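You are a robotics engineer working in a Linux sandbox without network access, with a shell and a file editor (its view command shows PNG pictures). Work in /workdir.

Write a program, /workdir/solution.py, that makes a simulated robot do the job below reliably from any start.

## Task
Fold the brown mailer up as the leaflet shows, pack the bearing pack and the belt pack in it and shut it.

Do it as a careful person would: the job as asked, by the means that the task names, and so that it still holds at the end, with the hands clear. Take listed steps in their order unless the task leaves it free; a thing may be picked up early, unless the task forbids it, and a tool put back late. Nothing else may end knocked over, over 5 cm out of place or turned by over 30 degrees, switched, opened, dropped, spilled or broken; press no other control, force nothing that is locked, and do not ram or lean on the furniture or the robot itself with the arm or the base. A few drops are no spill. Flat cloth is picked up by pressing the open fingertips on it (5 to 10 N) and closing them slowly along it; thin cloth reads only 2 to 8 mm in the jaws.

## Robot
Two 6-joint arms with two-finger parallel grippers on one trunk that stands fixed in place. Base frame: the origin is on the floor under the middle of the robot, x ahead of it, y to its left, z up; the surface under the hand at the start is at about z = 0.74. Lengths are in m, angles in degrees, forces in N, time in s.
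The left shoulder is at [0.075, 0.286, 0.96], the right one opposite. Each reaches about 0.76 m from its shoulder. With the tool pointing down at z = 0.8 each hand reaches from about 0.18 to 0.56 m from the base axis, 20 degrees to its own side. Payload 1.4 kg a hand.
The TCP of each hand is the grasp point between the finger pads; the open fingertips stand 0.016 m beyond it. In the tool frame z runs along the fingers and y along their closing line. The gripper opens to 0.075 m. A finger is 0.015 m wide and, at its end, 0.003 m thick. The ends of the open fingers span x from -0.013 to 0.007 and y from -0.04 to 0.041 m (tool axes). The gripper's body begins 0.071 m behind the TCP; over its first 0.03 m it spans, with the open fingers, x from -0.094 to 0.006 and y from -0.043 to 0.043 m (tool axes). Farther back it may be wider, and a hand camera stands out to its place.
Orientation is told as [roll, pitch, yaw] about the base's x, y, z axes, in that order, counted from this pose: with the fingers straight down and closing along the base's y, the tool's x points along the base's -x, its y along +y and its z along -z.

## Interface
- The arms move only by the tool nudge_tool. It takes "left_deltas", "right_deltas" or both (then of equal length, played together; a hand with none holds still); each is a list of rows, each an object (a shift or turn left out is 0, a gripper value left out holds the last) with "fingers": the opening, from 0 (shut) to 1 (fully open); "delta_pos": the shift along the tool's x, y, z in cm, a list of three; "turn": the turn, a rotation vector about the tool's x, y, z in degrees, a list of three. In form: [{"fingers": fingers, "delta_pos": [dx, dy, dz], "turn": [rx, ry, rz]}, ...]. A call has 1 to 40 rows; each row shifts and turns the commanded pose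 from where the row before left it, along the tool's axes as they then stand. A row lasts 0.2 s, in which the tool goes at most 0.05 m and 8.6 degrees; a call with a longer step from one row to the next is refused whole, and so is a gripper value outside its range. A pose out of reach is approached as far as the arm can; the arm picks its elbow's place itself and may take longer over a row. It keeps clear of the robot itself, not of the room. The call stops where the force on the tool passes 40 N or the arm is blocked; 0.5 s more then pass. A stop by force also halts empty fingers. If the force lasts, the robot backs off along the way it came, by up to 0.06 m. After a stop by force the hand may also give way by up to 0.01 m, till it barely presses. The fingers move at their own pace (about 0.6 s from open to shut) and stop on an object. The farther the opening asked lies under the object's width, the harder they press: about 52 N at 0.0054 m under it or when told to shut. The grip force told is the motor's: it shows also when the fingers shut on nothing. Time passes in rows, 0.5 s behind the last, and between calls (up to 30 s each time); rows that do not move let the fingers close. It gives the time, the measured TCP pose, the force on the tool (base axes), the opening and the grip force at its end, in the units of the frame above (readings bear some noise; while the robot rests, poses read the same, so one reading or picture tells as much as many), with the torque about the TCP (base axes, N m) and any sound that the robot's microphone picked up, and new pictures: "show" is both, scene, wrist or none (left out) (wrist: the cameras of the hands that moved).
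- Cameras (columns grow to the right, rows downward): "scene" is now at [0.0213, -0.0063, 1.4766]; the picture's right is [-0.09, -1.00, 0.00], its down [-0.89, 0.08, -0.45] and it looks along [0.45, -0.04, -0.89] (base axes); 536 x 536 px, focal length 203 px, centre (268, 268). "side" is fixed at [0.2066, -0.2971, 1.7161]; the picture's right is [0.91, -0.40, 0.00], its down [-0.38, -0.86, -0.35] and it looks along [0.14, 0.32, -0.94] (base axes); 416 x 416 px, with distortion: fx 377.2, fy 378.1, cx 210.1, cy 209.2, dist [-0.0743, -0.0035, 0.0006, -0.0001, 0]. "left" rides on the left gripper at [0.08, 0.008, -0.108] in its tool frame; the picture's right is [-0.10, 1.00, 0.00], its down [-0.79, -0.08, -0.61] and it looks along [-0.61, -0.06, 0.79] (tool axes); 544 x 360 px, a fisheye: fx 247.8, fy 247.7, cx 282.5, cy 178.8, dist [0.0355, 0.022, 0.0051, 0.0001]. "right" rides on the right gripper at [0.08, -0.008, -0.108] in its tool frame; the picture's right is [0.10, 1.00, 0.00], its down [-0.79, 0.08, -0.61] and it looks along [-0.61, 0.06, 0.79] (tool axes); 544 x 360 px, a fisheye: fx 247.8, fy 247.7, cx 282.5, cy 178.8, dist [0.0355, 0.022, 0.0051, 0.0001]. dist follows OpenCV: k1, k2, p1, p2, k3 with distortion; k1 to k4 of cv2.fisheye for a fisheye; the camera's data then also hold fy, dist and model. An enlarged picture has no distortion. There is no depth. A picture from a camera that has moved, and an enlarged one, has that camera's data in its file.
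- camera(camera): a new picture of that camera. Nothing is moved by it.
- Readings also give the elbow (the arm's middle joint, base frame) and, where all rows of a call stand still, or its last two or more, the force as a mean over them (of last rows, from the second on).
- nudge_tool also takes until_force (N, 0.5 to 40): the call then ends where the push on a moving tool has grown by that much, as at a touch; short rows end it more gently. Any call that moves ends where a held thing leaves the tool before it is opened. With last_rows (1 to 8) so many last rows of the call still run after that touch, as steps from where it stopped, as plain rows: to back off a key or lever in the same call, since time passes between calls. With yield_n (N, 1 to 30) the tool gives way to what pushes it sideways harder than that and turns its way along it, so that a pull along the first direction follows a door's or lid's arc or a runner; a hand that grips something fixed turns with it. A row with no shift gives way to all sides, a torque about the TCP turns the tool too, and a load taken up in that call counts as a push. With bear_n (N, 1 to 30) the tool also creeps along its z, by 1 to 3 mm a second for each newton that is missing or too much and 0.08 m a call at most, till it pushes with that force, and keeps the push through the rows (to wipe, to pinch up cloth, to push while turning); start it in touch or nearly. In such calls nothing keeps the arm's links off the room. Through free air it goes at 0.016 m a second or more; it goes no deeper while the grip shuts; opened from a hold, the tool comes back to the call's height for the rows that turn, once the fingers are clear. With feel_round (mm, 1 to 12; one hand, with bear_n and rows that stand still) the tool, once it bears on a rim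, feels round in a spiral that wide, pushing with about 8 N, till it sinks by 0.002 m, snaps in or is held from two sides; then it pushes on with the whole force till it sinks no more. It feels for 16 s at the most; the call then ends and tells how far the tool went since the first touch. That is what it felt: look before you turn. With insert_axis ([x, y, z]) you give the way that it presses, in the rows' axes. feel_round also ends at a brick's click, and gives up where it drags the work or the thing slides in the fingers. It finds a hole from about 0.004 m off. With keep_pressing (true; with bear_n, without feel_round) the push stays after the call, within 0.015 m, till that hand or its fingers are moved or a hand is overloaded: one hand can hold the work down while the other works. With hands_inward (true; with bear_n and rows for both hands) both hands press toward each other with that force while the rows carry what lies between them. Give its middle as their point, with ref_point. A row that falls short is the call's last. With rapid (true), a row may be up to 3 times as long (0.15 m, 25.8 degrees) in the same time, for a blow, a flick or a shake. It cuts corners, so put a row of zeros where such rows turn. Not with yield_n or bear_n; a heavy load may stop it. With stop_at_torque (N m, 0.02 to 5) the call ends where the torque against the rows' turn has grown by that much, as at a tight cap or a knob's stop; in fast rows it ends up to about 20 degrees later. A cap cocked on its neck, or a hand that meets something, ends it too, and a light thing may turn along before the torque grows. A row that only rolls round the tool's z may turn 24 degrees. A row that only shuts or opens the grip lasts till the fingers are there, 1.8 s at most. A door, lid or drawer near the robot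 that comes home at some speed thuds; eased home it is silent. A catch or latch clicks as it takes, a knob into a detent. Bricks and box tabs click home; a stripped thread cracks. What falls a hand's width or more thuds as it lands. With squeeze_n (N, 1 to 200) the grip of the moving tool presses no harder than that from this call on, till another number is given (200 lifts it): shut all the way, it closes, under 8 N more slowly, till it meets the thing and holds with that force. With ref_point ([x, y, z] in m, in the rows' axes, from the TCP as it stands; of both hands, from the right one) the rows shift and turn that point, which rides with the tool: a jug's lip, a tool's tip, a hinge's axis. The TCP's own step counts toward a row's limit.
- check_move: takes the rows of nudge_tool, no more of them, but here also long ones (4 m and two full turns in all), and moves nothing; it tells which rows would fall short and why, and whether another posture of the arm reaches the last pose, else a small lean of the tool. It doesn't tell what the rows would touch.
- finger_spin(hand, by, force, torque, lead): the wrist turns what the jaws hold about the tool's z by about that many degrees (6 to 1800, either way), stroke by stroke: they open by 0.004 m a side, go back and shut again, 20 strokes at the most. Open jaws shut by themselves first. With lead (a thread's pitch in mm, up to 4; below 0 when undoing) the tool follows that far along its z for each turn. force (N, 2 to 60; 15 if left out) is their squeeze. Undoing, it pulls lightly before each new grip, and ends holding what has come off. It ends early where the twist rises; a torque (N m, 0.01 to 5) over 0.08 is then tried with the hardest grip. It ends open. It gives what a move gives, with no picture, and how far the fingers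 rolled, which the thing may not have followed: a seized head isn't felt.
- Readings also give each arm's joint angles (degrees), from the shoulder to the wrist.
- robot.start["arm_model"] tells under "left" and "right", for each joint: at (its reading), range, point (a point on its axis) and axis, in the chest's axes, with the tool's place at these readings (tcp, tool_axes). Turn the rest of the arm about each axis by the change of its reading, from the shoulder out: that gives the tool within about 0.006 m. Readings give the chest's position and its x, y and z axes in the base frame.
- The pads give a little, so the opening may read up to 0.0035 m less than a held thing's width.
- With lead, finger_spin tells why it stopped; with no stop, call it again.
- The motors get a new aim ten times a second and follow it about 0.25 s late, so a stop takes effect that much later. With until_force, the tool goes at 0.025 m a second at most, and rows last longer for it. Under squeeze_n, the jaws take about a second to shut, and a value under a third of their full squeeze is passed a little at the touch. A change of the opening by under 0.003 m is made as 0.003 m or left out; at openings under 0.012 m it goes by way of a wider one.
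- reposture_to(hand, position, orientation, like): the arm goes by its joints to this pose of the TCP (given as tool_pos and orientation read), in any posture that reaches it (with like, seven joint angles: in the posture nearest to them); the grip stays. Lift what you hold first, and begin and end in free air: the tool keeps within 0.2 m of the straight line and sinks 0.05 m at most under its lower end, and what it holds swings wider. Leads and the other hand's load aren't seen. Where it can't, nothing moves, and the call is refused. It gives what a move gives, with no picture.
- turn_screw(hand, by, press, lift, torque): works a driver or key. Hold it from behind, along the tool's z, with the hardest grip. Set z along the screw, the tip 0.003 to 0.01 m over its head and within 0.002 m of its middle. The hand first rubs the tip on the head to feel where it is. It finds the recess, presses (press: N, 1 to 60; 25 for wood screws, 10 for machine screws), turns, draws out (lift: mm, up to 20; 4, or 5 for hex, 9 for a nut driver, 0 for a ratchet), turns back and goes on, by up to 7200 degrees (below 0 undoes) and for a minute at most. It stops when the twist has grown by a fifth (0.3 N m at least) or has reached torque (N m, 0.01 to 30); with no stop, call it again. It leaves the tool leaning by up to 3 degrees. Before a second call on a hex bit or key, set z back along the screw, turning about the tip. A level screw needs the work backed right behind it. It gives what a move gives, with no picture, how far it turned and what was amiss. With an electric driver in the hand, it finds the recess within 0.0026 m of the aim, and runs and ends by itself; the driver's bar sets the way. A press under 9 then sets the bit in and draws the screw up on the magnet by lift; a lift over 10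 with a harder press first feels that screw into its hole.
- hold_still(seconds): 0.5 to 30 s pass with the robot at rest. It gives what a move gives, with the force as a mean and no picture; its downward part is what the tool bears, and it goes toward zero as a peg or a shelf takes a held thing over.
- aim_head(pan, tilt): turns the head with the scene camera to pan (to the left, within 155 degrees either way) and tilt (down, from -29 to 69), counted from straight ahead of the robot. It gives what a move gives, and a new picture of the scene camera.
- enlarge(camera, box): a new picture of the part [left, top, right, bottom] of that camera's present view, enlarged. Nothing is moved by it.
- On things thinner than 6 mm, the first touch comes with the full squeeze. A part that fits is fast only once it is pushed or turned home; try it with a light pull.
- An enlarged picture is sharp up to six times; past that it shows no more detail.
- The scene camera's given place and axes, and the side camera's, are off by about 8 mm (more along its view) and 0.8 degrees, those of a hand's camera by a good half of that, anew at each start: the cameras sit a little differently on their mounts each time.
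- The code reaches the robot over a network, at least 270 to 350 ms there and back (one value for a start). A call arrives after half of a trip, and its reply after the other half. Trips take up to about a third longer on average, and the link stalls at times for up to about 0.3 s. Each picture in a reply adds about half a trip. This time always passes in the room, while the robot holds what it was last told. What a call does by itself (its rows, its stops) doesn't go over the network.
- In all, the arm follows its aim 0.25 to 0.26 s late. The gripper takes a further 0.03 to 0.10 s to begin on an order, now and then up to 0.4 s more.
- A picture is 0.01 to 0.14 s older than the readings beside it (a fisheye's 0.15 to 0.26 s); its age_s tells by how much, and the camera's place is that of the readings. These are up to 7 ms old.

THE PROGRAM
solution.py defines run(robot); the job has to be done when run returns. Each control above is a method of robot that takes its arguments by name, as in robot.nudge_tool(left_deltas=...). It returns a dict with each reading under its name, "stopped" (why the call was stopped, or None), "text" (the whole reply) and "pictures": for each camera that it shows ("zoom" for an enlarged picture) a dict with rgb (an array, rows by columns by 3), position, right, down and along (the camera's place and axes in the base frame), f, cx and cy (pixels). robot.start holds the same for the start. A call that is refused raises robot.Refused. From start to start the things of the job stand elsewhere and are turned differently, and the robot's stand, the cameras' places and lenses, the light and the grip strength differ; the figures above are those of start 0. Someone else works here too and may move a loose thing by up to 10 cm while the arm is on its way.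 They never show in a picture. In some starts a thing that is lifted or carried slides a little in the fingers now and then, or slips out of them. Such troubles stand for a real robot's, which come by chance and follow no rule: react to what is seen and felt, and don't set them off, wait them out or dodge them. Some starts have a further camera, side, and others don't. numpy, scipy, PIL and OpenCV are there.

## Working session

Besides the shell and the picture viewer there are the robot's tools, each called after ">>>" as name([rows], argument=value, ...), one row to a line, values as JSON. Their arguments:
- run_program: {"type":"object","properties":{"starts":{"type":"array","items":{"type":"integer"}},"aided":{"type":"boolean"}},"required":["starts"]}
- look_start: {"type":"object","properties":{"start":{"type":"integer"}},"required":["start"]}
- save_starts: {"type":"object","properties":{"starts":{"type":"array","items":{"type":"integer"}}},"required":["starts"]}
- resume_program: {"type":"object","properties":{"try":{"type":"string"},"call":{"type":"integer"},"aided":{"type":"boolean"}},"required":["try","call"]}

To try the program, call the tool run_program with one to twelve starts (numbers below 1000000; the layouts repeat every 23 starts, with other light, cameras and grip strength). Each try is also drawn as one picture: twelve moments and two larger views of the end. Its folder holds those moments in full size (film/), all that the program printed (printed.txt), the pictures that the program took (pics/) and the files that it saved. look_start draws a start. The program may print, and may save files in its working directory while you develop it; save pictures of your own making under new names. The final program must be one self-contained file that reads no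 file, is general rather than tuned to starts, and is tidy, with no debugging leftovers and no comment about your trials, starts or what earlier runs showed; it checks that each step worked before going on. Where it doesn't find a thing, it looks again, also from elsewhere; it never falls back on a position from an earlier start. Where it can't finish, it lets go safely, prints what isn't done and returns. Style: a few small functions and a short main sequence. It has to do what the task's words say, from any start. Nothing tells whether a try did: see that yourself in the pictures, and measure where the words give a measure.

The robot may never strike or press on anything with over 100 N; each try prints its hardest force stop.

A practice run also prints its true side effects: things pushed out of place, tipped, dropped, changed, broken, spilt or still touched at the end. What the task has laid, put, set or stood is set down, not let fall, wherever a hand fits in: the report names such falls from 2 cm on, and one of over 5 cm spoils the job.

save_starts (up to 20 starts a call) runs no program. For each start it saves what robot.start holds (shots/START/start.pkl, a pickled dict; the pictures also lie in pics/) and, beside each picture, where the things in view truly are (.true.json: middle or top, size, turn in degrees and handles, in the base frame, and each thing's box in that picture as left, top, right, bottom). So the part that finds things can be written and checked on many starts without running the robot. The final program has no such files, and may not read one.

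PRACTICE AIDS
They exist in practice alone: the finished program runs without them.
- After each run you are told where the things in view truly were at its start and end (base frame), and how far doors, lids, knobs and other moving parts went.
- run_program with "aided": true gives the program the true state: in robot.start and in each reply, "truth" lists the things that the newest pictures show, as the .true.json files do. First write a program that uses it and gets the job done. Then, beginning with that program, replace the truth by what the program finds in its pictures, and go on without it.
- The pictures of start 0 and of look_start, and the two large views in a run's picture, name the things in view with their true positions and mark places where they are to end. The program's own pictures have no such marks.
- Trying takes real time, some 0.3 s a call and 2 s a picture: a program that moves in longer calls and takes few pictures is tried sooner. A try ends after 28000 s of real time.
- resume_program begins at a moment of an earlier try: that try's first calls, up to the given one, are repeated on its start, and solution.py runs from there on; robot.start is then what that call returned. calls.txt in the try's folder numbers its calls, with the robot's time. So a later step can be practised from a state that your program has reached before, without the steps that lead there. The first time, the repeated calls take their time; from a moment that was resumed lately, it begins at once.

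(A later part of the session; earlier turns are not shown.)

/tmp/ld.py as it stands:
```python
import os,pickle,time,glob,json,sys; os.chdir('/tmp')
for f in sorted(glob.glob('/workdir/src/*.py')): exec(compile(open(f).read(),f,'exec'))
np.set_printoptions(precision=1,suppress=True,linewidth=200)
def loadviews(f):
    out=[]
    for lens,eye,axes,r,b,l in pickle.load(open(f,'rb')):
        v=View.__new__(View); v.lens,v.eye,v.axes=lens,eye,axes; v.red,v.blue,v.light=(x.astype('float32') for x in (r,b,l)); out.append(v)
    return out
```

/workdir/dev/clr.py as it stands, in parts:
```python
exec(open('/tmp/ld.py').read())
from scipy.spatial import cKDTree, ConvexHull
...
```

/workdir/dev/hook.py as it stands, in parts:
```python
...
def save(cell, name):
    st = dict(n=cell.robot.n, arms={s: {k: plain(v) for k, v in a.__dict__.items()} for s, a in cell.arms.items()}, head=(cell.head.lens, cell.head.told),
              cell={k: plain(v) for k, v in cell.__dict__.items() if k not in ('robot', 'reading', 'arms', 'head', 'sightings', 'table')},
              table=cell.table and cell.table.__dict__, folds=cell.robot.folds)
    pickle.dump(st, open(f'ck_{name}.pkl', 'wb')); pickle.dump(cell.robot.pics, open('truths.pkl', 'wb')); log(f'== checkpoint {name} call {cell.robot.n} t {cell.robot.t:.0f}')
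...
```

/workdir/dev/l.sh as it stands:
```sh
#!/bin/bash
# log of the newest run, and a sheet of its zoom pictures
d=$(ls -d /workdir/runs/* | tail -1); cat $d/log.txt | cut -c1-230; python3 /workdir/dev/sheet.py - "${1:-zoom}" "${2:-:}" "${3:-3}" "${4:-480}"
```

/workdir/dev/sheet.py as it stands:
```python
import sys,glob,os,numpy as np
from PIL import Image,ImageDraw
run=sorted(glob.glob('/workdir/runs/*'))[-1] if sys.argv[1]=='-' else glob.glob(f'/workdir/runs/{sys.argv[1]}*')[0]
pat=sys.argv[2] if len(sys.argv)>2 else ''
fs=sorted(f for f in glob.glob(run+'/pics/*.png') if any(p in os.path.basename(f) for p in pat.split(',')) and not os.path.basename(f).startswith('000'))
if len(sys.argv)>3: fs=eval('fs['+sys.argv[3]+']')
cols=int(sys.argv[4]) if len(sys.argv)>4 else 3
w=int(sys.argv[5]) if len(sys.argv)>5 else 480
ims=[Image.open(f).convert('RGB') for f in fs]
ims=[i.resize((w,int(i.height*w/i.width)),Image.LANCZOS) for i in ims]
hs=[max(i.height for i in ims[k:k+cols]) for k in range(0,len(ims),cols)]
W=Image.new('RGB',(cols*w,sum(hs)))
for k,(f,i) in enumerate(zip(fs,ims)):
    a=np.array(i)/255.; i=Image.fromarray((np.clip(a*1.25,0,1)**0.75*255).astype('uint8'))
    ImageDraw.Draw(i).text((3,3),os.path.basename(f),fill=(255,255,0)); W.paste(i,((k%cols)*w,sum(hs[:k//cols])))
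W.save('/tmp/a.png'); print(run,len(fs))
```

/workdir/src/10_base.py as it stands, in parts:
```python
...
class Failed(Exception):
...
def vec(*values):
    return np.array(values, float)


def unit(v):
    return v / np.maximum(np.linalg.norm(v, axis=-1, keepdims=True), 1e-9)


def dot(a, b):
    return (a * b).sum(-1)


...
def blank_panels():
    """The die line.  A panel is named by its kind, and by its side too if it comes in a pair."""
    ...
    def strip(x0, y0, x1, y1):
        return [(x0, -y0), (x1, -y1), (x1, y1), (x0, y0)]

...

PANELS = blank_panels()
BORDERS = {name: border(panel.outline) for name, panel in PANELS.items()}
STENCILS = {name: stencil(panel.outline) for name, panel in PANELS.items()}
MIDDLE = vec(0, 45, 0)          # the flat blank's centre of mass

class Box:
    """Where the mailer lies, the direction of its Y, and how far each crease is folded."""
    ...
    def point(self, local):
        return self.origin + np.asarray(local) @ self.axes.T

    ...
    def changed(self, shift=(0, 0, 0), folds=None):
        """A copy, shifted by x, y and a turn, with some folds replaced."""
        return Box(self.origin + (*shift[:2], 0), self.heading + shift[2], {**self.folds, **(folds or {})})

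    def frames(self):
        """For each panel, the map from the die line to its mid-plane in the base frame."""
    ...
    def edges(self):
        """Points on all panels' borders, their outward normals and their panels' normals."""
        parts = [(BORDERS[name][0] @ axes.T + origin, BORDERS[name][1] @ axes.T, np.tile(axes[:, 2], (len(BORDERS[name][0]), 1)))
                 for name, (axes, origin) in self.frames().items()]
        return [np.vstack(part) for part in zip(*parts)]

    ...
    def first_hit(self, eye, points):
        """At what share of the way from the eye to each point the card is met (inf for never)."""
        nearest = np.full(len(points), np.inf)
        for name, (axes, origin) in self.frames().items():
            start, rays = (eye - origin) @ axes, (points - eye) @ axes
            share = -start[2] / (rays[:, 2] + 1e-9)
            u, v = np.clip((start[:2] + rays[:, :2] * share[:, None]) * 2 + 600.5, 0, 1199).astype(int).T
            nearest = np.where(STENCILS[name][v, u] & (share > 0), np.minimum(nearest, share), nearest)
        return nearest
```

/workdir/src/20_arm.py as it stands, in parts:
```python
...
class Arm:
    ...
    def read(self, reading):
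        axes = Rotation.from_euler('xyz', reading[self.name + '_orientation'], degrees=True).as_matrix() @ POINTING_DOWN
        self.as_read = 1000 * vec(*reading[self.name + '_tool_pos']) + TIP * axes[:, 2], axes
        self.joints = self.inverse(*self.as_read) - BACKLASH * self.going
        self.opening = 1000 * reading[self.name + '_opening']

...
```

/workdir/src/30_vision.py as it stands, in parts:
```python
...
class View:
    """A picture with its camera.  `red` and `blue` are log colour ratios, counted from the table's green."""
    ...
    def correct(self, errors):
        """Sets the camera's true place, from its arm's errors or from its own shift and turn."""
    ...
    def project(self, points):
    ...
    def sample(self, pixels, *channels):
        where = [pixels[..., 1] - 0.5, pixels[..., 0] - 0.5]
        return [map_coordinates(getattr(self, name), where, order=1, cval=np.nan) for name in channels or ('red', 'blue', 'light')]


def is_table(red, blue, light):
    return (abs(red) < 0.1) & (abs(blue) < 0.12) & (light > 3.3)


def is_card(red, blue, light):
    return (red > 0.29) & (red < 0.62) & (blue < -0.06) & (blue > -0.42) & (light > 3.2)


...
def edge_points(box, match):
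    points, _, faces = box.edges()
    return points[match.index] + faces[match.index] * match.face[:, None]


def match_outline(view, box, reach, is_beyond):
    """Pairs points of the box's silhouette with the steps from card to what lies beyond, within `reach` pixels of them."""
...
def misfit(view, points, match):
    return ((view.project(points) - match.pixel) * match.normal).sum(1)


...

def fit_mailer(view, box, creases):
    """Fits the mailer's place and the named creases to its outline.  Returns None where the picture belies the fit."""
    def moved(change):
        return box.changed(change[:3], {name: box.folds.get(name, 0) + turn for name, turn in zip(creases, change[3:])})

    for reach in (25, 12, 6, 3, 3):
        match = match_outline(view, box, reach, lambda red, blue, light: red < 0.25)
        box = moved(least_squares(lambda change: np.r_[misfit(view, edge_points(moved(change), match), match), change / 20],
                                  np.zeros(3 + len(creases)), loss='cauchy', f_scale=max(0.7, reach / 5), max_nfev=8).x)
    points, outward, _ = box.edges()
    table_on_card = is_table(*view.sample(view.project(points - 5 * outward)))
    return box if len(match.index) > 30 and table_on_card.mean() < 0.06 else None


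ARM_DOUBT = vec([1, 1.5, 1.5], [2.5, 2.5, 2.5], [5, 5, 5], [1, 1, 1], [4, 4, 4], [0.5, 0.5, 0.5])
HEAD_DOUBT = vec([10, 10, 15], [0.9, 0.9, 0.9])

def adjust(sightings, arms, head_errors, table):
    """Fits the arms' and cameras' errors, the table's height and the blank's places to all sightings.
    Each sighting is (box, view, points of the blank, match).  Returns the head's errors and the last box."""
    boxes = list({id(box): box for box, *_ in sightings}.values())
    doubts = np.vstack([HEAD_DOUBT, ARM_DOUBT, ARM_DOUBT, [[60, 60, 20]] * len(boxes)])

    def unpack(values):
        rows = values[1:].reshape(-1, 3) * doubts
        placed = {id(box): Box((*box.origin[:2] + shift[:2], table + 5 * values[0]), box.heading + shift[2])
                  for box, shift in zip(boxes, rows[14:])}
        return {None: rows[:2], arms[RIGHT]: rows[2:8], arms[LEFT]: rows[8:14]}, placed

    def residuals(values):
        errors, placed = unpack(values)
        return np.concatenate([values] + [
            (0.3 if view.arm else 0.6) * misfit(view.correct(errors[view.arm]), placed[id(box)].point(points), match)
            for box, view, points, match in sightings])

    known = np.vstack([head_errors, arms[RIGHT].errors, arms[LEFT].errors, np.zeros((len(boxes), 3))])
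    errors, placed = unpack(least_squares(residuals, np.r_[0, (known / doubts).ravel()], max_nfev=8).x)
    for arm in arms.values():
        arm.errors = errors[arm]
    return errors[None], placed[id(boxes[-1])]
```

>>> resume_program(try="055_start0", call=148, aided=true)

```text
start 0: the program crashed; ended at 432 s after 21 calls; force stops 0; side effects: none; picture: runs/056_start0/film.png
truly, at the start (base frame, m): brown mailer middle [0.391, -0.078, 0.741], turned -73.0 degrees; bearing pack middle [0.341, 0.198, 0.748], turned -30.0 degrees; brown mailer inside top [0.395, -0.077, 0.743], turned -73.0 degrees; belt pack middle [0.318, -0.303, 0.748], turned -83.0 degrees; brown mailer right front ear middle [0.347, -0.205, 0.741], turned to -0.0 degrees (shut 90.0, open 0.0); brown mailer left front ear middle [0.283, 0.001, 0.741], turned to -0.0 degrees (shut 90.0, open 0.0); brown mailer left inner wall middle [0.337, 0.095, 0.741], turned to 0.0 degrees (shut 90.0, open 0.0); brown mailer left wall top middle [0.347, 0.065, 0.741], turned to 0.0 degrees (shut 90.0, open 0.0); brown mailer right outer wall middle [0.426, -0.19, 0.741], turned to -0.0 degrees (shut 90.0, open 0.0); brown mailer right wall top middle [0.436, -0.221, 0.741], turned to 0.0 degrees (shut 90.0, open 0.0); brown mailer left outer wall middle [0.356, 0.034, 0.741], turned to -0.0 degrees (shut 90.0, open 0.0); brown mailer front wall middle [0.314, -0.102, 0.741], turned to 0.0 degrees (shut 90.0, open 0.0); brown mailer right inner wall middle [0.445, -0.252, 0.741], turned to 0.0 degrees (shut 90.0, open 0.0); brown mailer left back ear middle [0.436, 0.049, 0.741], turned to 0.0 degrees (shut 90.0, open 0.0); brown mailer right back ear middle [0.5, -0.157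, 0.741], turned to 0.0 degrees (shut 90.0, open 0.0); brown mailer back wall middle [0.469, -0.054, 0.741], turned to -0.0 degrees (shut 90.0, open 0.0)
truly, at the end (base frame, m): brown mailer middle [0.381, 0.075, 0.741], turned -89.0 degrees; bearing pack middle [0.301, 0.347, 0.748], turned 11.0 degrees; brown mailer inside top [0.385, 0.075, 0.743], turned -89.0 degrees; belt pack middle [0.671, -0.308, 0.748], turned -1.0 degrees; brown mailer left front ear middle [0.31, 0.177, 0.768], turned to -34.7 degrees (shut 90.0, open 0.0); brown mailer left inner wall middle [0.377, 0.256, 0.742], turned to 0.1 degrees (shut 90.0, open 0.0); brown mailer left wall top middle [0.378, 0.225, 0.742], turned to -0.1 degrees (shut 90.0, open 0.0); brown mailer left outer wall middle [0.378, 0.192, 0.742], turned to 0.1 degrees (shut 90.0, open 0.0); brown mailer left lid wing middle [0.453, 0.174, 0.848], turned to 0.1 degrees (shut 90.0, open 0.0); silicone sock middle [0.323, 0.498, 0.75], turned -90.0 degrees; brown mailer front wall middle [0.325, 0.074, 0.77], turned to 84.1 degrees (shut 90.0, open 0.0); brown mailer left back ear middle [0.446, 0.183, 0.766], turned to -17.1 degrees (shut 90.0, open 0.0); brown mailer right inner wall middle [0.384, -0.107, 0.742], turned to 0.6 degrees (shut 90.0, open 0.0); brown mailer tuck flap middle [0.461, 0.076, 0.923], turned to 0.8 degrees (shut 90.0, open 0.0); brown mailer lid middle [0.455, 0.076, 0.848], turned to 13.1 degrees (shut 90.0, open 0.0); brown mailer right wall top middle [0.383, -0.075, 0.742], turned to -0.4 degrees (shut 90.0, open 0.0)
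truly, parts that move: brown mailer right front ear turns from 90 (shut) to 0 (open) degrees: -0 at the start, -35.3 to 161.7 on the way, 84.8 at the end; brown mailer left front ear turns from 90 (shut) to 0 (open) degrees: -0 at the start, -35.3 to -0 on the way, -34.7 at the end; brown mailer left inner wall turns from 90 (shut) to 0 (open) degrees: 0 at the start, 0 to 0.2 on the way, 0.1 at the end; brown mailer left wall top turns from 90 (shut) to 0 (open) degrees: 0 at the start, -0.1 to 0 on the way, -0.1 at the end; brown mailer right outer wall turns from 90 (shut) to 0 (open) degrees: -0 at the start, -0.3 to 0.2 on the way, 0.1 at the end; brown mailer right wall top turns from 90 (shut) to 0 (open) degrees: 0 at the start, -0.7 to 0 on the way, -0.4 at the end; brown mailer left outer wall turns from 90 (shut) to 0 (open) degrees: -0 at the start, -0 to 0.1 on the way, 0.1 at the end; brown mailer front wall turns from 90 (shut) to 0 (open) degrees: 0 at the start, 0 to 86.6 on the way, 84.1 at the end
Traceback (most recent call last):
  File "solution.py", line 1367, in run
    do(cell, 5, 6)
    ~~^^^^^^^^^^^^
  File "solution.py", line 1353, in do
    job = JOBS[i]; m = bring_within_reach(cell, JOBS[i:]); log('--', job.name, m.work.__name__, m.side, f'{best_method(cell, job.methods)[1]:.0f}')
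                       ~~~~~~~~~~~~~~~~~~^^^^^^^^^^^^^^^^
  File "solution.py", line 919, in bring_within_reach
    (carry_toward if cell.box.folds.get('front', 0) > 60 else drag_toward)(cell, goal)
    ~~~~~~~~~~~~~~~~~~~~~~~~~~~~~~~~~~~~~~~~~~~~~~~~~~~~~~~~~~~~~~~~~~~~~~^^^^^^^^^^^^
  File "solution.py", line 904, in carry_toward
    hold_front_wall(Hand(cell, side), 0)
    ~~~~~~~~~~~~~~~^^^^^^^^^^^^^^^^^^^^^
  File "solution.py", line 1087, in hold_front_wall
    holder.fly(Way(tip + (12, -8, 60), axes, grip=48))
    ~~~~~~~~~~^^^^^^^^^^^^^^^^^^^^^^^^^^^^^^^^^^^^^^^^
  File "solution.py", line 683, in fly
    self.cell.fly({self.side: self.placed(ways)})
    ~~~~~~~~~~~~~^^^^^^^^^^^^^^^^^^^^^^^^^^^^^^^^
  File "solution.py", line 569, in fly
    self.check_reach(side, ways)
    ~~~~~~~~~~~~~~~~^^^^^^^^^^^^
  File "solution.py", line 558, in check_reach
    raise Failed(f'the {self.arms[side].name} hand cannot reach its work')
<run_path>.Failed: the right hand cannot reach its work
```

```bash
cd /workdir; dev/l.sh zoom 3: 4 400 | grep -v "aim \[ *-\?[15][0-9][0-9]\?\. *-\?[0-9]*\. *\(4[0-9]\|5[0-9]\|94\)\.\]"
```

```text
  [149] TRUE [0.383, 0.075, 0.741] 0.0 tilt 0 front=84 lid=13 backEL=-17 frontEL=-35 frontER=-34
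  seen [384.6  69.7 740.3] 0.0 
-- fold two ears in fold_ears 1 20
== checkpoint pre5 call 149 t 0
151 377s l aim [-38. -55.  34.] err [-1.8 -3.4 -0.6] F [-2. -3.  2.] o 2.4 g 52
152 379s l aim [-38. -55.  34.] err [-3.4 -5.4 -2.8] F [-1. -0. 13.] o 2.4 g 52
  [153] TRUE [0.38, 0.075, 0.742] 1.0 tilt 0 back=83 front=87
  seen [382.4  69.4 740.3] 0.6 back=84
155 389s r aim [83. 21. 29.] err [-0.3  3.5  3.2] F [ 4. -4.  4.] o 0.0 
158 403s r aim [54. 38. 26.] err [-1.8  4.1  5.1] F [ 6. -6.  4.] o 0.0 
161 414s r aim [ 54. -36.  25.] err [-1.5 -0.7 -0.2] F [0. 2. 4.] o 0.0 
  [166] TRUE [0.381, 0.075, 0.741] 1.0 tilt 0 front=84
  [167] TRUE [0.381, 0.075, 0.741] 1.0 tilt 0 
  [168] TRUE [0.381, 0.075, 0.741] 1.0 tilt 0 
  [169] TRUE [0.381, 0.075, 0.741] 1.0 tilt 0 
  seen [382.6  69.5 740.3] 180.6 
== checkpoint j5 call 169 t 428
  goal [377.8  67.8 740.3] -0 3
/workdir/runs/056_start0 3
```

View /tmp/a.png

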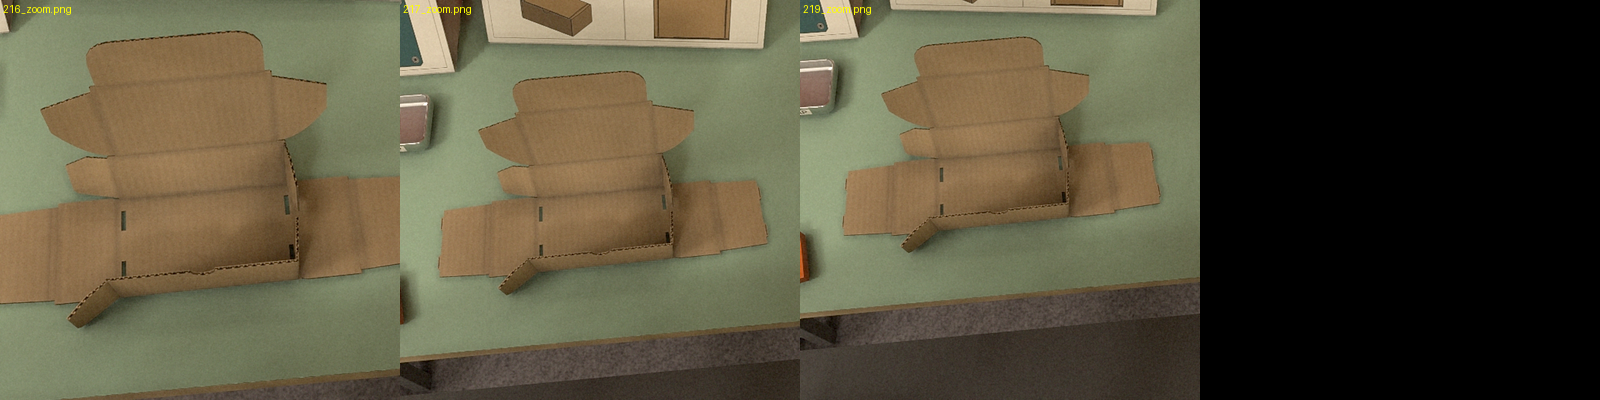

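```bash
cd /workdir; sed -n 1,95p src/30_vision.py; ls runs/055*/pics | head -5; cat runs/055*/pics/199_zoom.json | head -c 600
```

```text
# ---------------------------------------------------------------- pictures

class View:
    """A picture with its camera.  `red` and `blue` are log colour ratios, counted from the table's green."""

    def __init__(self, picture, arm=None):
        self.lens = {key: picture.get(key) for key in ('f', 'fy', 'cx', 'cy', 'dist', 'model')}
        self.told = 1000 * vec(*picture['position']), np.c_[picture['right'], picture['down'], picture['along']]
        self.arm, self.joints, self.hand = arm, arm and arm.joints, arm and arm.as_read
        self.eye, self.axes = self.told
        logs = np.log(cv2.GaussianBlur(picture['rgb'].astype('float32'), (0, 0), 0.7) + 4)
        self.light, red, blue = logs[..., 1], logs[..., 0] - logs[..., 1], logs[..., 2] - logs[..., 1]
        green = (self.light > 3.7) & (red < 0.08) & (red > -0.3) & (blue < -0.08) & (blue > -0.5)
        table = (np.median(red[green]), np.median(blue[green])) if green.sum() > 500 else (-0.1, -0.3)
        self.red, self.blue = red - table[0], blue - table[1]

    def correct(self, errors):
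        """Sets the camera's true place, from its arm's errors or from its own shift and turn."""
        eye, axes = self.told
        if self.arm:
            (told_tip, told_tool), (tip, true_tool) = self.hand, self.arm.pose(self.joints, errors)
            eye = tip + true_tool @ ((eye - told_tip) @ told_tool + errors[4])
            self.eye, self.axes = eye, true_tool @ spin(errors[5]) @ told_tool.T @ axes
        else:
            self.eye, self.axes = eye + errors[0], spin(errors[1]) @ axes
        return self

    def project(self, points):
        x, y, z = np.moveaxis((points - self.eye) @ self.axes, -1, 0)
        lens = self.lens
        if lens['model'] == 'fisheye':
            radius = np.hypot(x, y) + 1e-9
            angle = np.arctan2(radius, z)
            scale = angle * np.polyval([*lens['dist'][::-1], 1], angle ** 2) / radius
        else:
            scale = 1 / np.maximum(z, 1)
        return np.stack([lens['cx'] + lens['f'] * x * scale, lens['cy'] + (lens['fy'] or lens['f']) * y * scale], -1)

    def sample(self, pixels, *channels):
        where = [pixels[..., 1] - 0.5, pixels[..., 0] - 0.5]
        return [map_coordinates(getattr(self, name), where, order=1, cval=np.nan) for name in channels or ('red', 'blue', 'light')]


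def is_table(red, blue, light):
    return (abs(red) < 0.1) & (abs(blue) < 0.12) & (light > 3.3)


def is_card(red, blue, light):
    return (red > 0.29) & (red < 0.62) & (blue < -0.06) & (blue > -0.42) & (light > 3.2)


CELL = 3
GRID = np.stack(np.meshgrid(np.arange(-100, 900, CELL), np.arange(-900, 800, CELL), indexing='ij'), -1)


def from_above(view, height):
    """The view's colours on a level grid."""
    return view.sample(view.project(np.dstack([GRID, np.full(GRID.shape[:2], height)])))


def search_mailer(view, box):
    """The place and heading at which the mailer, folded like `box`, fits the picture best, and the share of it that does."""
    height, middle = box.origin[2] + CARD, box.point(MIDDLE)
    colours = from_above(view, height)
    evidence = is_card(*colours).astype('float32') - is_table(*colours)
    half, best = 100, (0, box)
    for heading in range(0, 360, 4):
        turned = Box(middle - spin((heading - 90) * Z) @ MIDDLE, heading, box.folds)
        shape = np.zeros((2 * half + 1, 2 * half + 1), 'float32')
        for name, (axes, origin) in turned.frames().items():
            rays = origin + PANELS[name].outline @ axes[:, :2].T - view.eye
            corners = (view.eye + rays * (height - view.eye[2]) / rays[:, 2:] - middle) / CELL + half
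            cv2.fillPoly(shape, [np.round(corners[:, 1::-1]).astype('int32')], 1)
        scores = cv2.filter2D(evidence, -1, 2 * shape - cv2.dilate(shape, np.ones((11, 11))), borderType=cv2.BORDER_CONSTANT)
        spot = np.unravel_index(scores.argmax(), scores.shape)
        if scores[spot] / shape.sum() > best[0]:
            best = scores[spot] / shape.sum(), turned.changed((*GRID[spot] - middle[:2], 0))
    return best


Pack = namedtuple('Pack', 'length width berth is_its_colour')
PACK_HEIGHT = 17
PACKS = {'belt pack': Pack(70, 48, 39, lambda red, blue, light: (blue > 0.4) & (red < 0.05)),
         'bearing pack': Pack(64, 38, -41, lambda red, blue, light: (red > 0.64) & (blue < -0.3))}


def sight_pack(view, pack, height):
    """A pack's frame, X along its length.  Its footprint is what its outline covers both at its foot and at its top."""
    hulls = []
    for level in (height, height + PACK_HEIGHT):
        mask = cv2.morphologyEx(pack.is_its_colour(*from_above(view, level)).astype('uint8'), cv2.MORPH_CLOSE, np.ones((11, 11)))
        hulls.append([cv2.convexHull(GRID[c[:, 0, 1], c[:, 0, 0]].astype('float32'))
                      for c in cv2.findContours(mask, cv2.RETR_EXTERNAL, cv2.CHAIN_APPROX_NONE)[0] if len(c) > 30])
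    for area, common in (cv2.intersectConvexConvex(foot, top) for foot in hulls[0] for top in hulls[1]):
        if area > 0.6 * pack.length * pack.width:
171_zoom.json
171_zoom.png
172_zoom.json
172_zoom.png
179_zoom.json
{"position": [0.0211, -0.0063, 1.4766], "right": [-0.0937, -0.9956, 0.0], "down": [-0.8885, 0.0837, -0.4512], "along": [0.4492, -0.0422, -0.8924], "f": 812.8, "cx": 384.0, "cy": 288.0, "age_s": 0.038}
```

```bash
cd /workdir; head -8 runs/055*/calls.txt | cut -c1-150; grep -n enlarge runs/055*/calls.txt | head -3 | cut -c1-200; python3 - <<'E'
p='src/10_base.py'; s=open(p).read()
s=s.replace("""MIDDLE = vec(0, 45, 0)""","""IS_CUT = np.concatenate([~np.any([within(other, points + 0.9 * normals) for other in PANELS if other != name], 0)
                         for name, (points, normals) in BORDERS.items()])
MIDDLE = vec(0, 45, 0)""")
s=s.replace("""PANELS = blank_panels()""","""def within(name, points):
    \"\"\"Which points of the die line's plane lie on a panel.\"\"\"
    u, v = np.clip(points[:, :2] * 2 + 600.5, 0, 1199).astype(int).T
    return STENCILS[name][v, u]


PANELS = blank_panels()""")
s=s.replace("""            u, v = np.clip((start[:2] + rays[:, :2] * share[:, None]) * 2 + 600.5, 0, 1199).astype(int).T
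            nearest = np.where(STENCILS[name][v, u] & (share > 0), np.minimum(nearest, share), nearest)""","""            nearest = np.where(within(name, start + rays * share[:, None]) & (share > 0), np.minimum(nearest, share), nearest)""")
open(p,'w').write(s)
p='src/30_vision.py'; s=open(p).read()
i=s.index("def fit_mailer"); j=s.index("ARM_DOUBT")
s=s[:i]+'''class Likeness:
    """Scores how well a mailer explains a picture: by the card that it covers, and by the dark lines of its cut edges."""

    def __init__(self, view):
        self.view, colours = view, (view.red, view.blue, view.light)
        lines = cv2.morphologyEx(view.light, cv2.MORPH_BLACKHAT, np.ones((7, 7)))
        self.card = cv2.morphologyEx(is_card(*colours).astype('uint8'), cv2.MORPH_CLOSE, np.ones((5, 5))) > 0
        self.table = is_table(*colours) & ~self.card
        self.worth = (1.3 * self.card - 0.7 * self.table - 0.3).astype('float32')
        self.lines = cv2.GaussianBlur(np.clip(2.5 * lines - 0.3, 0, 1) * self.card, (0, 0), 2)

    def cover(self, box):
        mask = np.zeros(self.card.shape, 'uint8')
        for name, (axes, origin) in box.frames().items():
            corners = np.round(8 * self.view.project(origin + PANELS[name].outline @ axes[:, :2].T) - 4).astype('int32')
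            cv2.fillPoly(mask, [corners], 1, shift=3)
        return mask

    def score(self, box):
        points, outward, _ = (part[IS_CUT] for part in box.edges())
        facing = np.clip(2 * dot(outward, unit(self.view.eye - points)), 0, 1) * (box.first_hit(self.view.eye, points + outward) > 1)
        column, row = np.clip(self.view.project(points), 0, vec(*self.card.shape[::-1]) - 1).astype(int).T
        return cv2.sumElems(self.worth * self.cover(box))[0] + 40 * facing @ self.lines[row, column]

    def flaw(self, box):
        """The share of the mailer's area that is seen to be table, or by which the card is seen to reach beyond it."""
        cover, margin = self.cover(box), np.ones((9, 9))
        blobs = cv2.connectedComponents(self.card.astype('uint8'))[1]
        beyond = np.isin(blobs, blobs[self.card & (cover > 0)]) & (cv2.dilate(cover, margin, iterations=4) > cv2.dilate(cover, margin))
        return ((self.table & (cv2.erode(cover, margin) > 0)).sum() + beyond.sum()) / max(1, cover.sum())


def fit_mailer(view, box, worked):
    """Fits the mailer's place and its folds to a picture; the creases just worked on may have any angle.
    Returns None where the picture belies the fit."""
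    def moved(change):
        return box.changed(change[:3], {name: box.folds.get(name, 0) + turn for name, turn in zip(creases, change[3:])})

    def refined():
        match = match_outline(view, box, reach, lambda red, blue, light: red < 0.25)
        return moved(least_squares(lambda change: np.r_[misfit(view, edge_points(moved(change), match), match), change / 15],
                                   np.zeros(3 + len(creases)), loss='cauchy', f_scale=max(0.7, reach / 5), max_nfev=6).x)

    likeness, expected = Likeness(view), box
    creases = [name for name in PANELS if name in worked or box.folds.get(name)]
    for reaches, stride in (((25, 12), 8), ((8, 4), 4), ((3,), 0)):
        for reach in reaches:
            box = refined()
        for name in creases * (stride > 0):
            now, doubt = box.folds[name], 2 if name in worked else 6
            angles = np.r_[now, np.arange(-48, 125, stride) if name in worked and stride > 4 else now + stride * np.arange(-4, 5)]
            box = max((box.changed(folds={name: angle}) for angle in angles),
                      key=lambda guess: likeness.score(guess) - doubt * abs(guess.folds[name] - expected.folds.get(name, 0)))
    return box if likeness.flaw(box) < 0.03 and likeness.card[likeness.cover(box) > 0].mean() > 0.35 else None


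'''+s[j:]
open(p,'w').write(s)
E
cat > dev/vis.py <<'E'
"""python3 dev/vis.py RUN [calls] : refit stored zoom pictures from perturbed truth; overlay sheet in /tmp/a.png"""
exec(open('/tmp/ld.py').read())
from PIL import Image
def nm(k): return k if isinstance(k,str) else k[0].replace(' ear','E')+'RL'[k[1]<0]
def cases(run):
    d=glob.glob(f'/workdir/runs/{run}*')[0]; ck=pickle.load(open(sorted(glob.glob(d+'/ck_*.pkl'))[-1],'rb')); err=ck['cell']['head_errors'][1]; z=ck['cell']['box'][1][2]
    calls=[int(l.split()[0].strip(':')) for l in open(d+'/calls.txt') if 'enlarge' in l]; pics=sorted(glob.glob(d+'/pics/*_zoom.png')); calls=calls[-len(pics):]
    T={n:(f,now,th) for n,f,now,th in pickle.load(open(d+'/truths.pkl','rb'))}
    for n,p in zip(calls,pics):
        if n in T and 'brown mailer' in T[n][2]:
            j=json.load(open(p[:-4]+'.json')); j['rgb']=np.array(Image.open(p).convert('RGB')); m=T[n][2]['brown mailer']
            yield n,j,View(j).correct(err),Box((1000*m['centre'][0]+1.5,1000*m['centre'][1]-5.5,z),m['yaw']+90,{k:v for k,v in T[n][0].items() if abs(v)>2.5}),T[n][1]
def overlay(j,view,box):
    im=j['rgb'].copy(); pts=box.edges()[0]; vis=box.first_hit(view.eye,pts+box.edges()[1])>0.998
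    for p in view.project(pts[vis]): cv2.circle(im,(int(p[0]),int(p[1])),1,(0,0,255),-1)
    return im
if __name__=='__main__':
    rng=np.random.default_rng(0); ims=[]
    for a in sys.argv[1:]:
        run,*want=a.split(',')
        for n,j,view,true,now in cases(run):
            if want and str(n) not in want: continue
            worked=[k for k in PANELS if 'ear' in k[0] and k[1]>0]
            g=true.changed(rng.normal(0,1,3)*(6,6,2),{k:v+rng.normal(0,7) for k,v in true.folds.items()}|{k:85 for k in worked})
            t=time.time(); fl=[]; F=Likeness.flaw; Likeness.flaw=lambda s,b:fl.append((F(s,b),b)) or fl[-1][0]; b=fit_mailer(view,g,worked); Likeness.flaw=F; ok=b is not None; b=fl[-1][1]
            print(run,n,'OK ' if ok else 'BAD',f'{fl[-1][0]:.3f} {time.time()-t:.1f}s',np.r_[(b.origin-true.origin)[:2],b.heading-true.heading],' '.join(f'{nm(k)}={v:.0f}/{true.folds.get(k,0):.0f}{"" if k in now else "?"}' for k,v in b.folds.items()))
            ims.append(overlay(j,view,b))
    ims=ims[:12]; ims+= [ims[0]*0]*(-len(ims)%3); Image.fromarray(np.vstack([np.hstack([cv2.resize(i,(536,536)) for i in ims[k:k+3]]) for k in range(0,len(ims),3)])).save('/tmp/a.png')
E
python3 dev/vis.py 056,149,153,167 053,168,182 051
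```

```text
1 1.4 s reposture_to
2 3.0 s reposture_to
3 3.4 s camera
4 4.8 s enlarge
5 7.5 s nudge_tool
6 8.0 s camera
7 10.8 s nudge_tool
8 11.2 s camera
4:4 4.8 s enlarge
53:53 114.2 s enlarge
58:58 125.9 s enlarge
056 149 OK  0.001 1.1s [0.  0.1 0. ] frontER=-36/-34 front=86/84 frontEL=-37/-35 backER=-18/-17? backEL=-17/-17 back=84/87? lid=15/13
056 153 OK  0.001 1.1s [ 0.8 -0.1 -0.4] frontER=-36/-34 front=88/87 frontEL=-36/-35 backER=-18/-17? backEL=-18/-17 back=83/83 lid=14/13
056 167 OK  0.001 1.1s [ 0.1 -0.2 -0.4] frontER=85/-34? front=86/84 frontEL=-37/-35 backER=82/-17? backEL=-17/-17 back=73/83? lid=14/13
053 168 OK  0.001 0.9s [ 0.5 -0.2 -0.3] frontER=85/83 front=87/85 frontEL=-37/-35 backER=85/-11 backEL=-8/-8? back=76/76 lid=17/15
053 182 OK  0.000 1.0s [ 0.4 -0.3 -0.4] frontER=85/83? front=90/84 frontEL=84/84 backER=-11/-11? backEL=-16/-16 back=75/76? lid=16/15
051 194 OK  0.015 1.0s [ 0.3  0.  -0.2] frontER=56/61 front=104/81 frontEL=79/78 backER=78/77? backEL=79/79 back=70/69? lid=16/15?
051 198 OK  0.015 0.8s [ 0.2  0.3 -0.3] frontER=85/61 front=119/86 frontEL=80/78 backER=78/77 backEL=79/79 back=69/69 lid=16/15
051 201 BAD 0.060 1.3s [23.  10.2 -1.3] frontER=85/61 front=98/63 frontEL=84/78 backER=71/77 backEL=90/79? back=38/69 lid=37/15?
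051 203 BAD 0.041 1.0s [20.8 -5.5 -0. ] frontER=85/61 front=72/65 innerL=11/6 rimL=4/6 outerL=7/9 frontEL=71/78 backER=96/77 backEL=68/79 back=79/69 lid=-5/15?
051 205 OK  0.016 1.5s [-0.7 -0.4 -0.2] frontER=85/61 front=126/86 innerL=8/7 rimL=2/8 outerL=15/12 frontEL=72/78 backER=79/77 backEL=79/79 back=69/69 lid=17/15?
051 207 OK  0.015 0.9s [-0.5 -0.6 -0.7] frontER=85/61 front=121/85 outerL=34/33 frontEL=77/78 backER=79/77 backEL=79/79? back=69/69 lid=16/15?
051 211 OK  0.000 1.1s [-0.5 -0.6 -0.9] frontER=85/61 front=120/85 outerL=25/24 frontEL=67/78? backER=78/77 backEL=78/79? back=81/80 lid=16/16
051 213 OK  0.000 1.4s [-0.3 -0.6 -0.9] frontER=85/61 front=83/85 innerL=6/4 rimL=3/5 outerL=90/90 frontEL=90/90 backER=80/77 backEL=89/90 back=77/80? lid=17/16
051 215 OK  0.001 1.0s [-0.3 -0.4 -0.9] frontER=85/61 front=79/85 innerL=29/42 rimL=82/72 outerL=92/87 frontEL=89/89 backER=81/77 backEL=92/88 back=75/77 lid=20/16?
051 217 OK  0.003 1.4s [-0.2 -0.4 -0.9] frontER=84/61 front=78/85 innerL=55/72 rimL=68/67 outerL=89/88 frontEL=87/89 backER=83/77 backEL=102/89 back=66/77 lid=31/16?
051 219 OK  0.000 1.6s [-0.  -0.3  0. ] frontER=85/61 front=80/85 innerL=128/120 rimL=62/60 outerL=91/90 frontEL=77/90 backER=80/77 backEL=97/90 back=81/78 lid=14/16?
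```

```bash
cd /workdir; python3 dev/vis.py 053,168 051,194,198,201,213,217 >/dev/null
```

```text
(no output)
```

View /tmp/a.png

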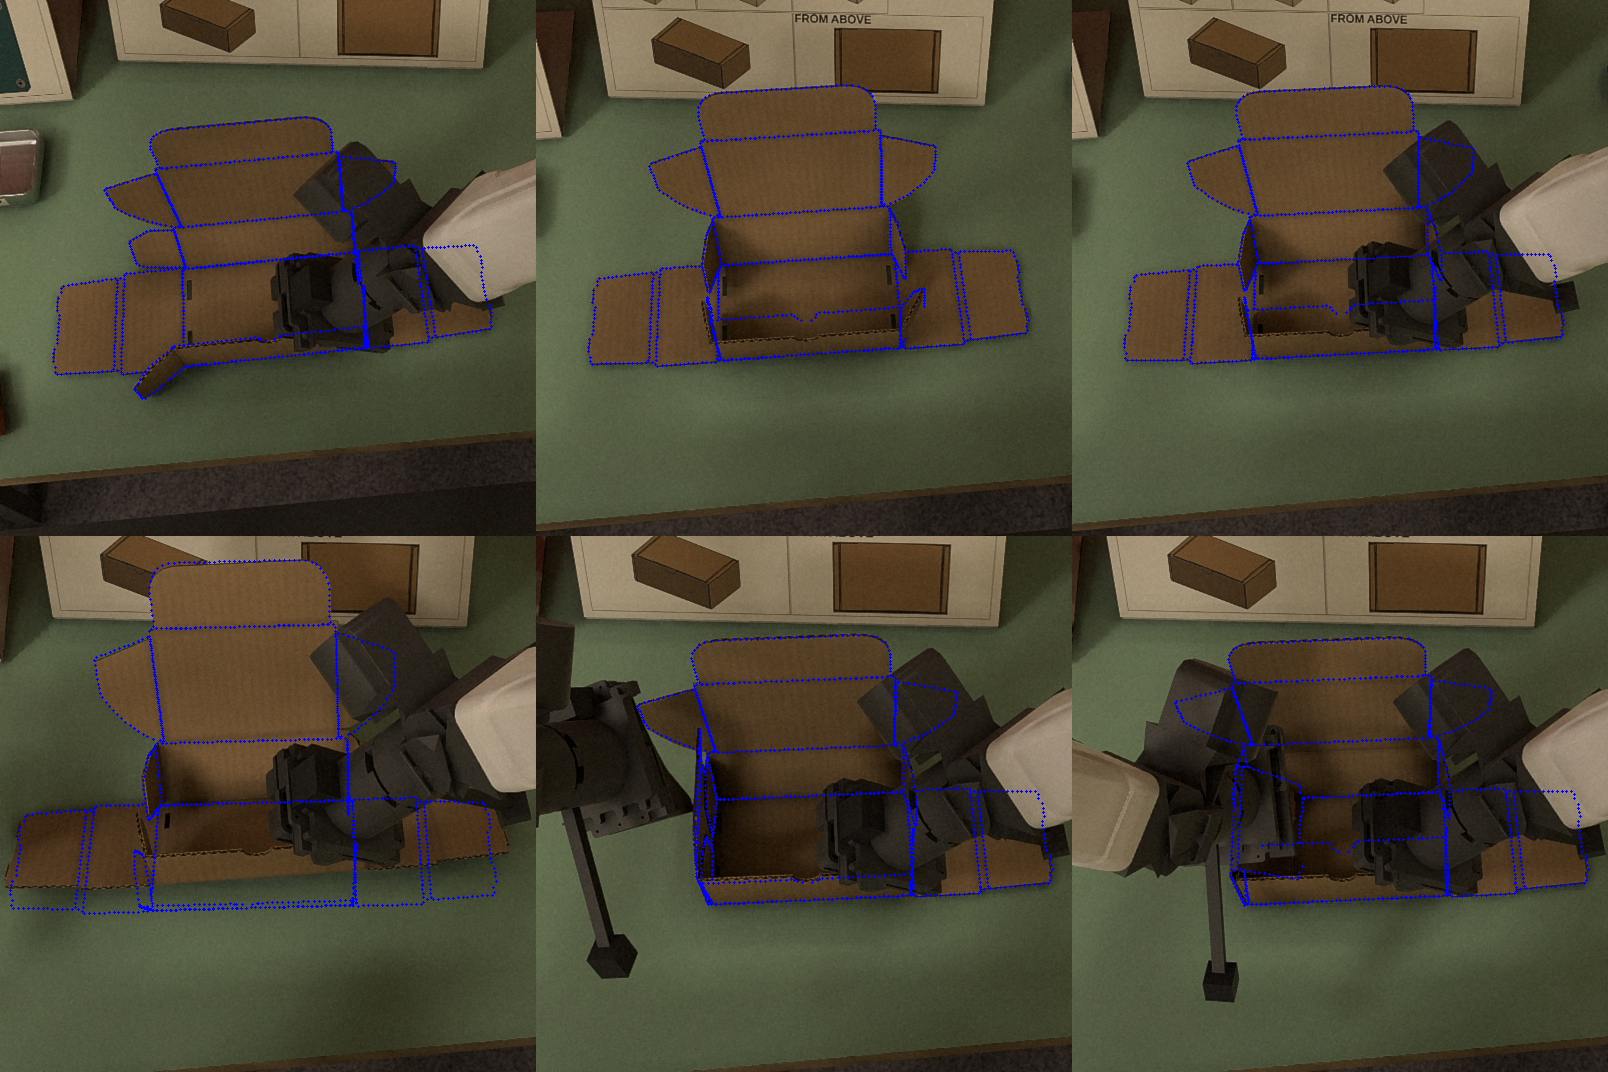

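```bash
cd /workdir; cat > /tmp/q.py <<'E'
import sys; sys.argv=['x']; src=open('/workdir/dev/vis.py').read().split("if __name__")[0]; exec(src)
ims=[]
for n,j,view,true,now in cases('051'):
    if n in (194,213):
        L=Likeness(view); ims.append(np.dstack([np.clip(L.lines*400,0,255),L.table*120,L.card*200]).astype('uint8')[150:450,60:480])
        print([ (a,round(L.score(true.changed(folds={'front':a})))) for a in range(70,125,5)])
        for p in ((0,-30,3),(-70,-30,3),(-70,30,3),(0,-54,30)): print(p,np.array(view.sample(view.project(true.point(p))[None])).ravel().round(2).tolist())
Image.fromarray(cv2.resize(np.hstack(ims),None,fx=1.6,fy=1.6)).save('/tmp/a.png')
E
python3 /tmp/q.py
```

```text
[(70, 74623), (75, 74706), (80, 75052), (85, 74939), (90, 74845), (95, 74814), (100, 74760), (105, 74708), (110, 74637), (115, 74584), (120, 74571)]
(0, -30, 3) [0.4000000059604645, -0.20000000298023224, 3.890000104904175]
(-70, -30, 3) [0.5099999904632568, -0.6100000143051147, 3.2200000286102295]
(-70, 30, 3) [0.41999998688697815, -0.23000000417232513, 3.6700000762939453]
(0, -54, 30) [0.3400000035762787, -0.1899999976158142, 4.039999961853027]
[(70, 34576), (75, 34616), (80, 34676), (85, 34853), (90, 34702), (95, 34653), (100, 34643), (105, 34642), (110, 34646), (115, 34623), (120, 34603)]
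(0, -30, 3) [0.5199999809265137, -0.4399999976158142, 3.3299999237060547]
(-70, -30, 3) [0.36000001430511475, -0.14000000059604645, 4.28000020980835]
(-70, 30, 3) [0.4699999988079071, -0.41999998688697815, 3.059999942779541]
(0, -54, 30) [0.36000001430511475, -0.1899999976158142, 4.139999866485596]
```

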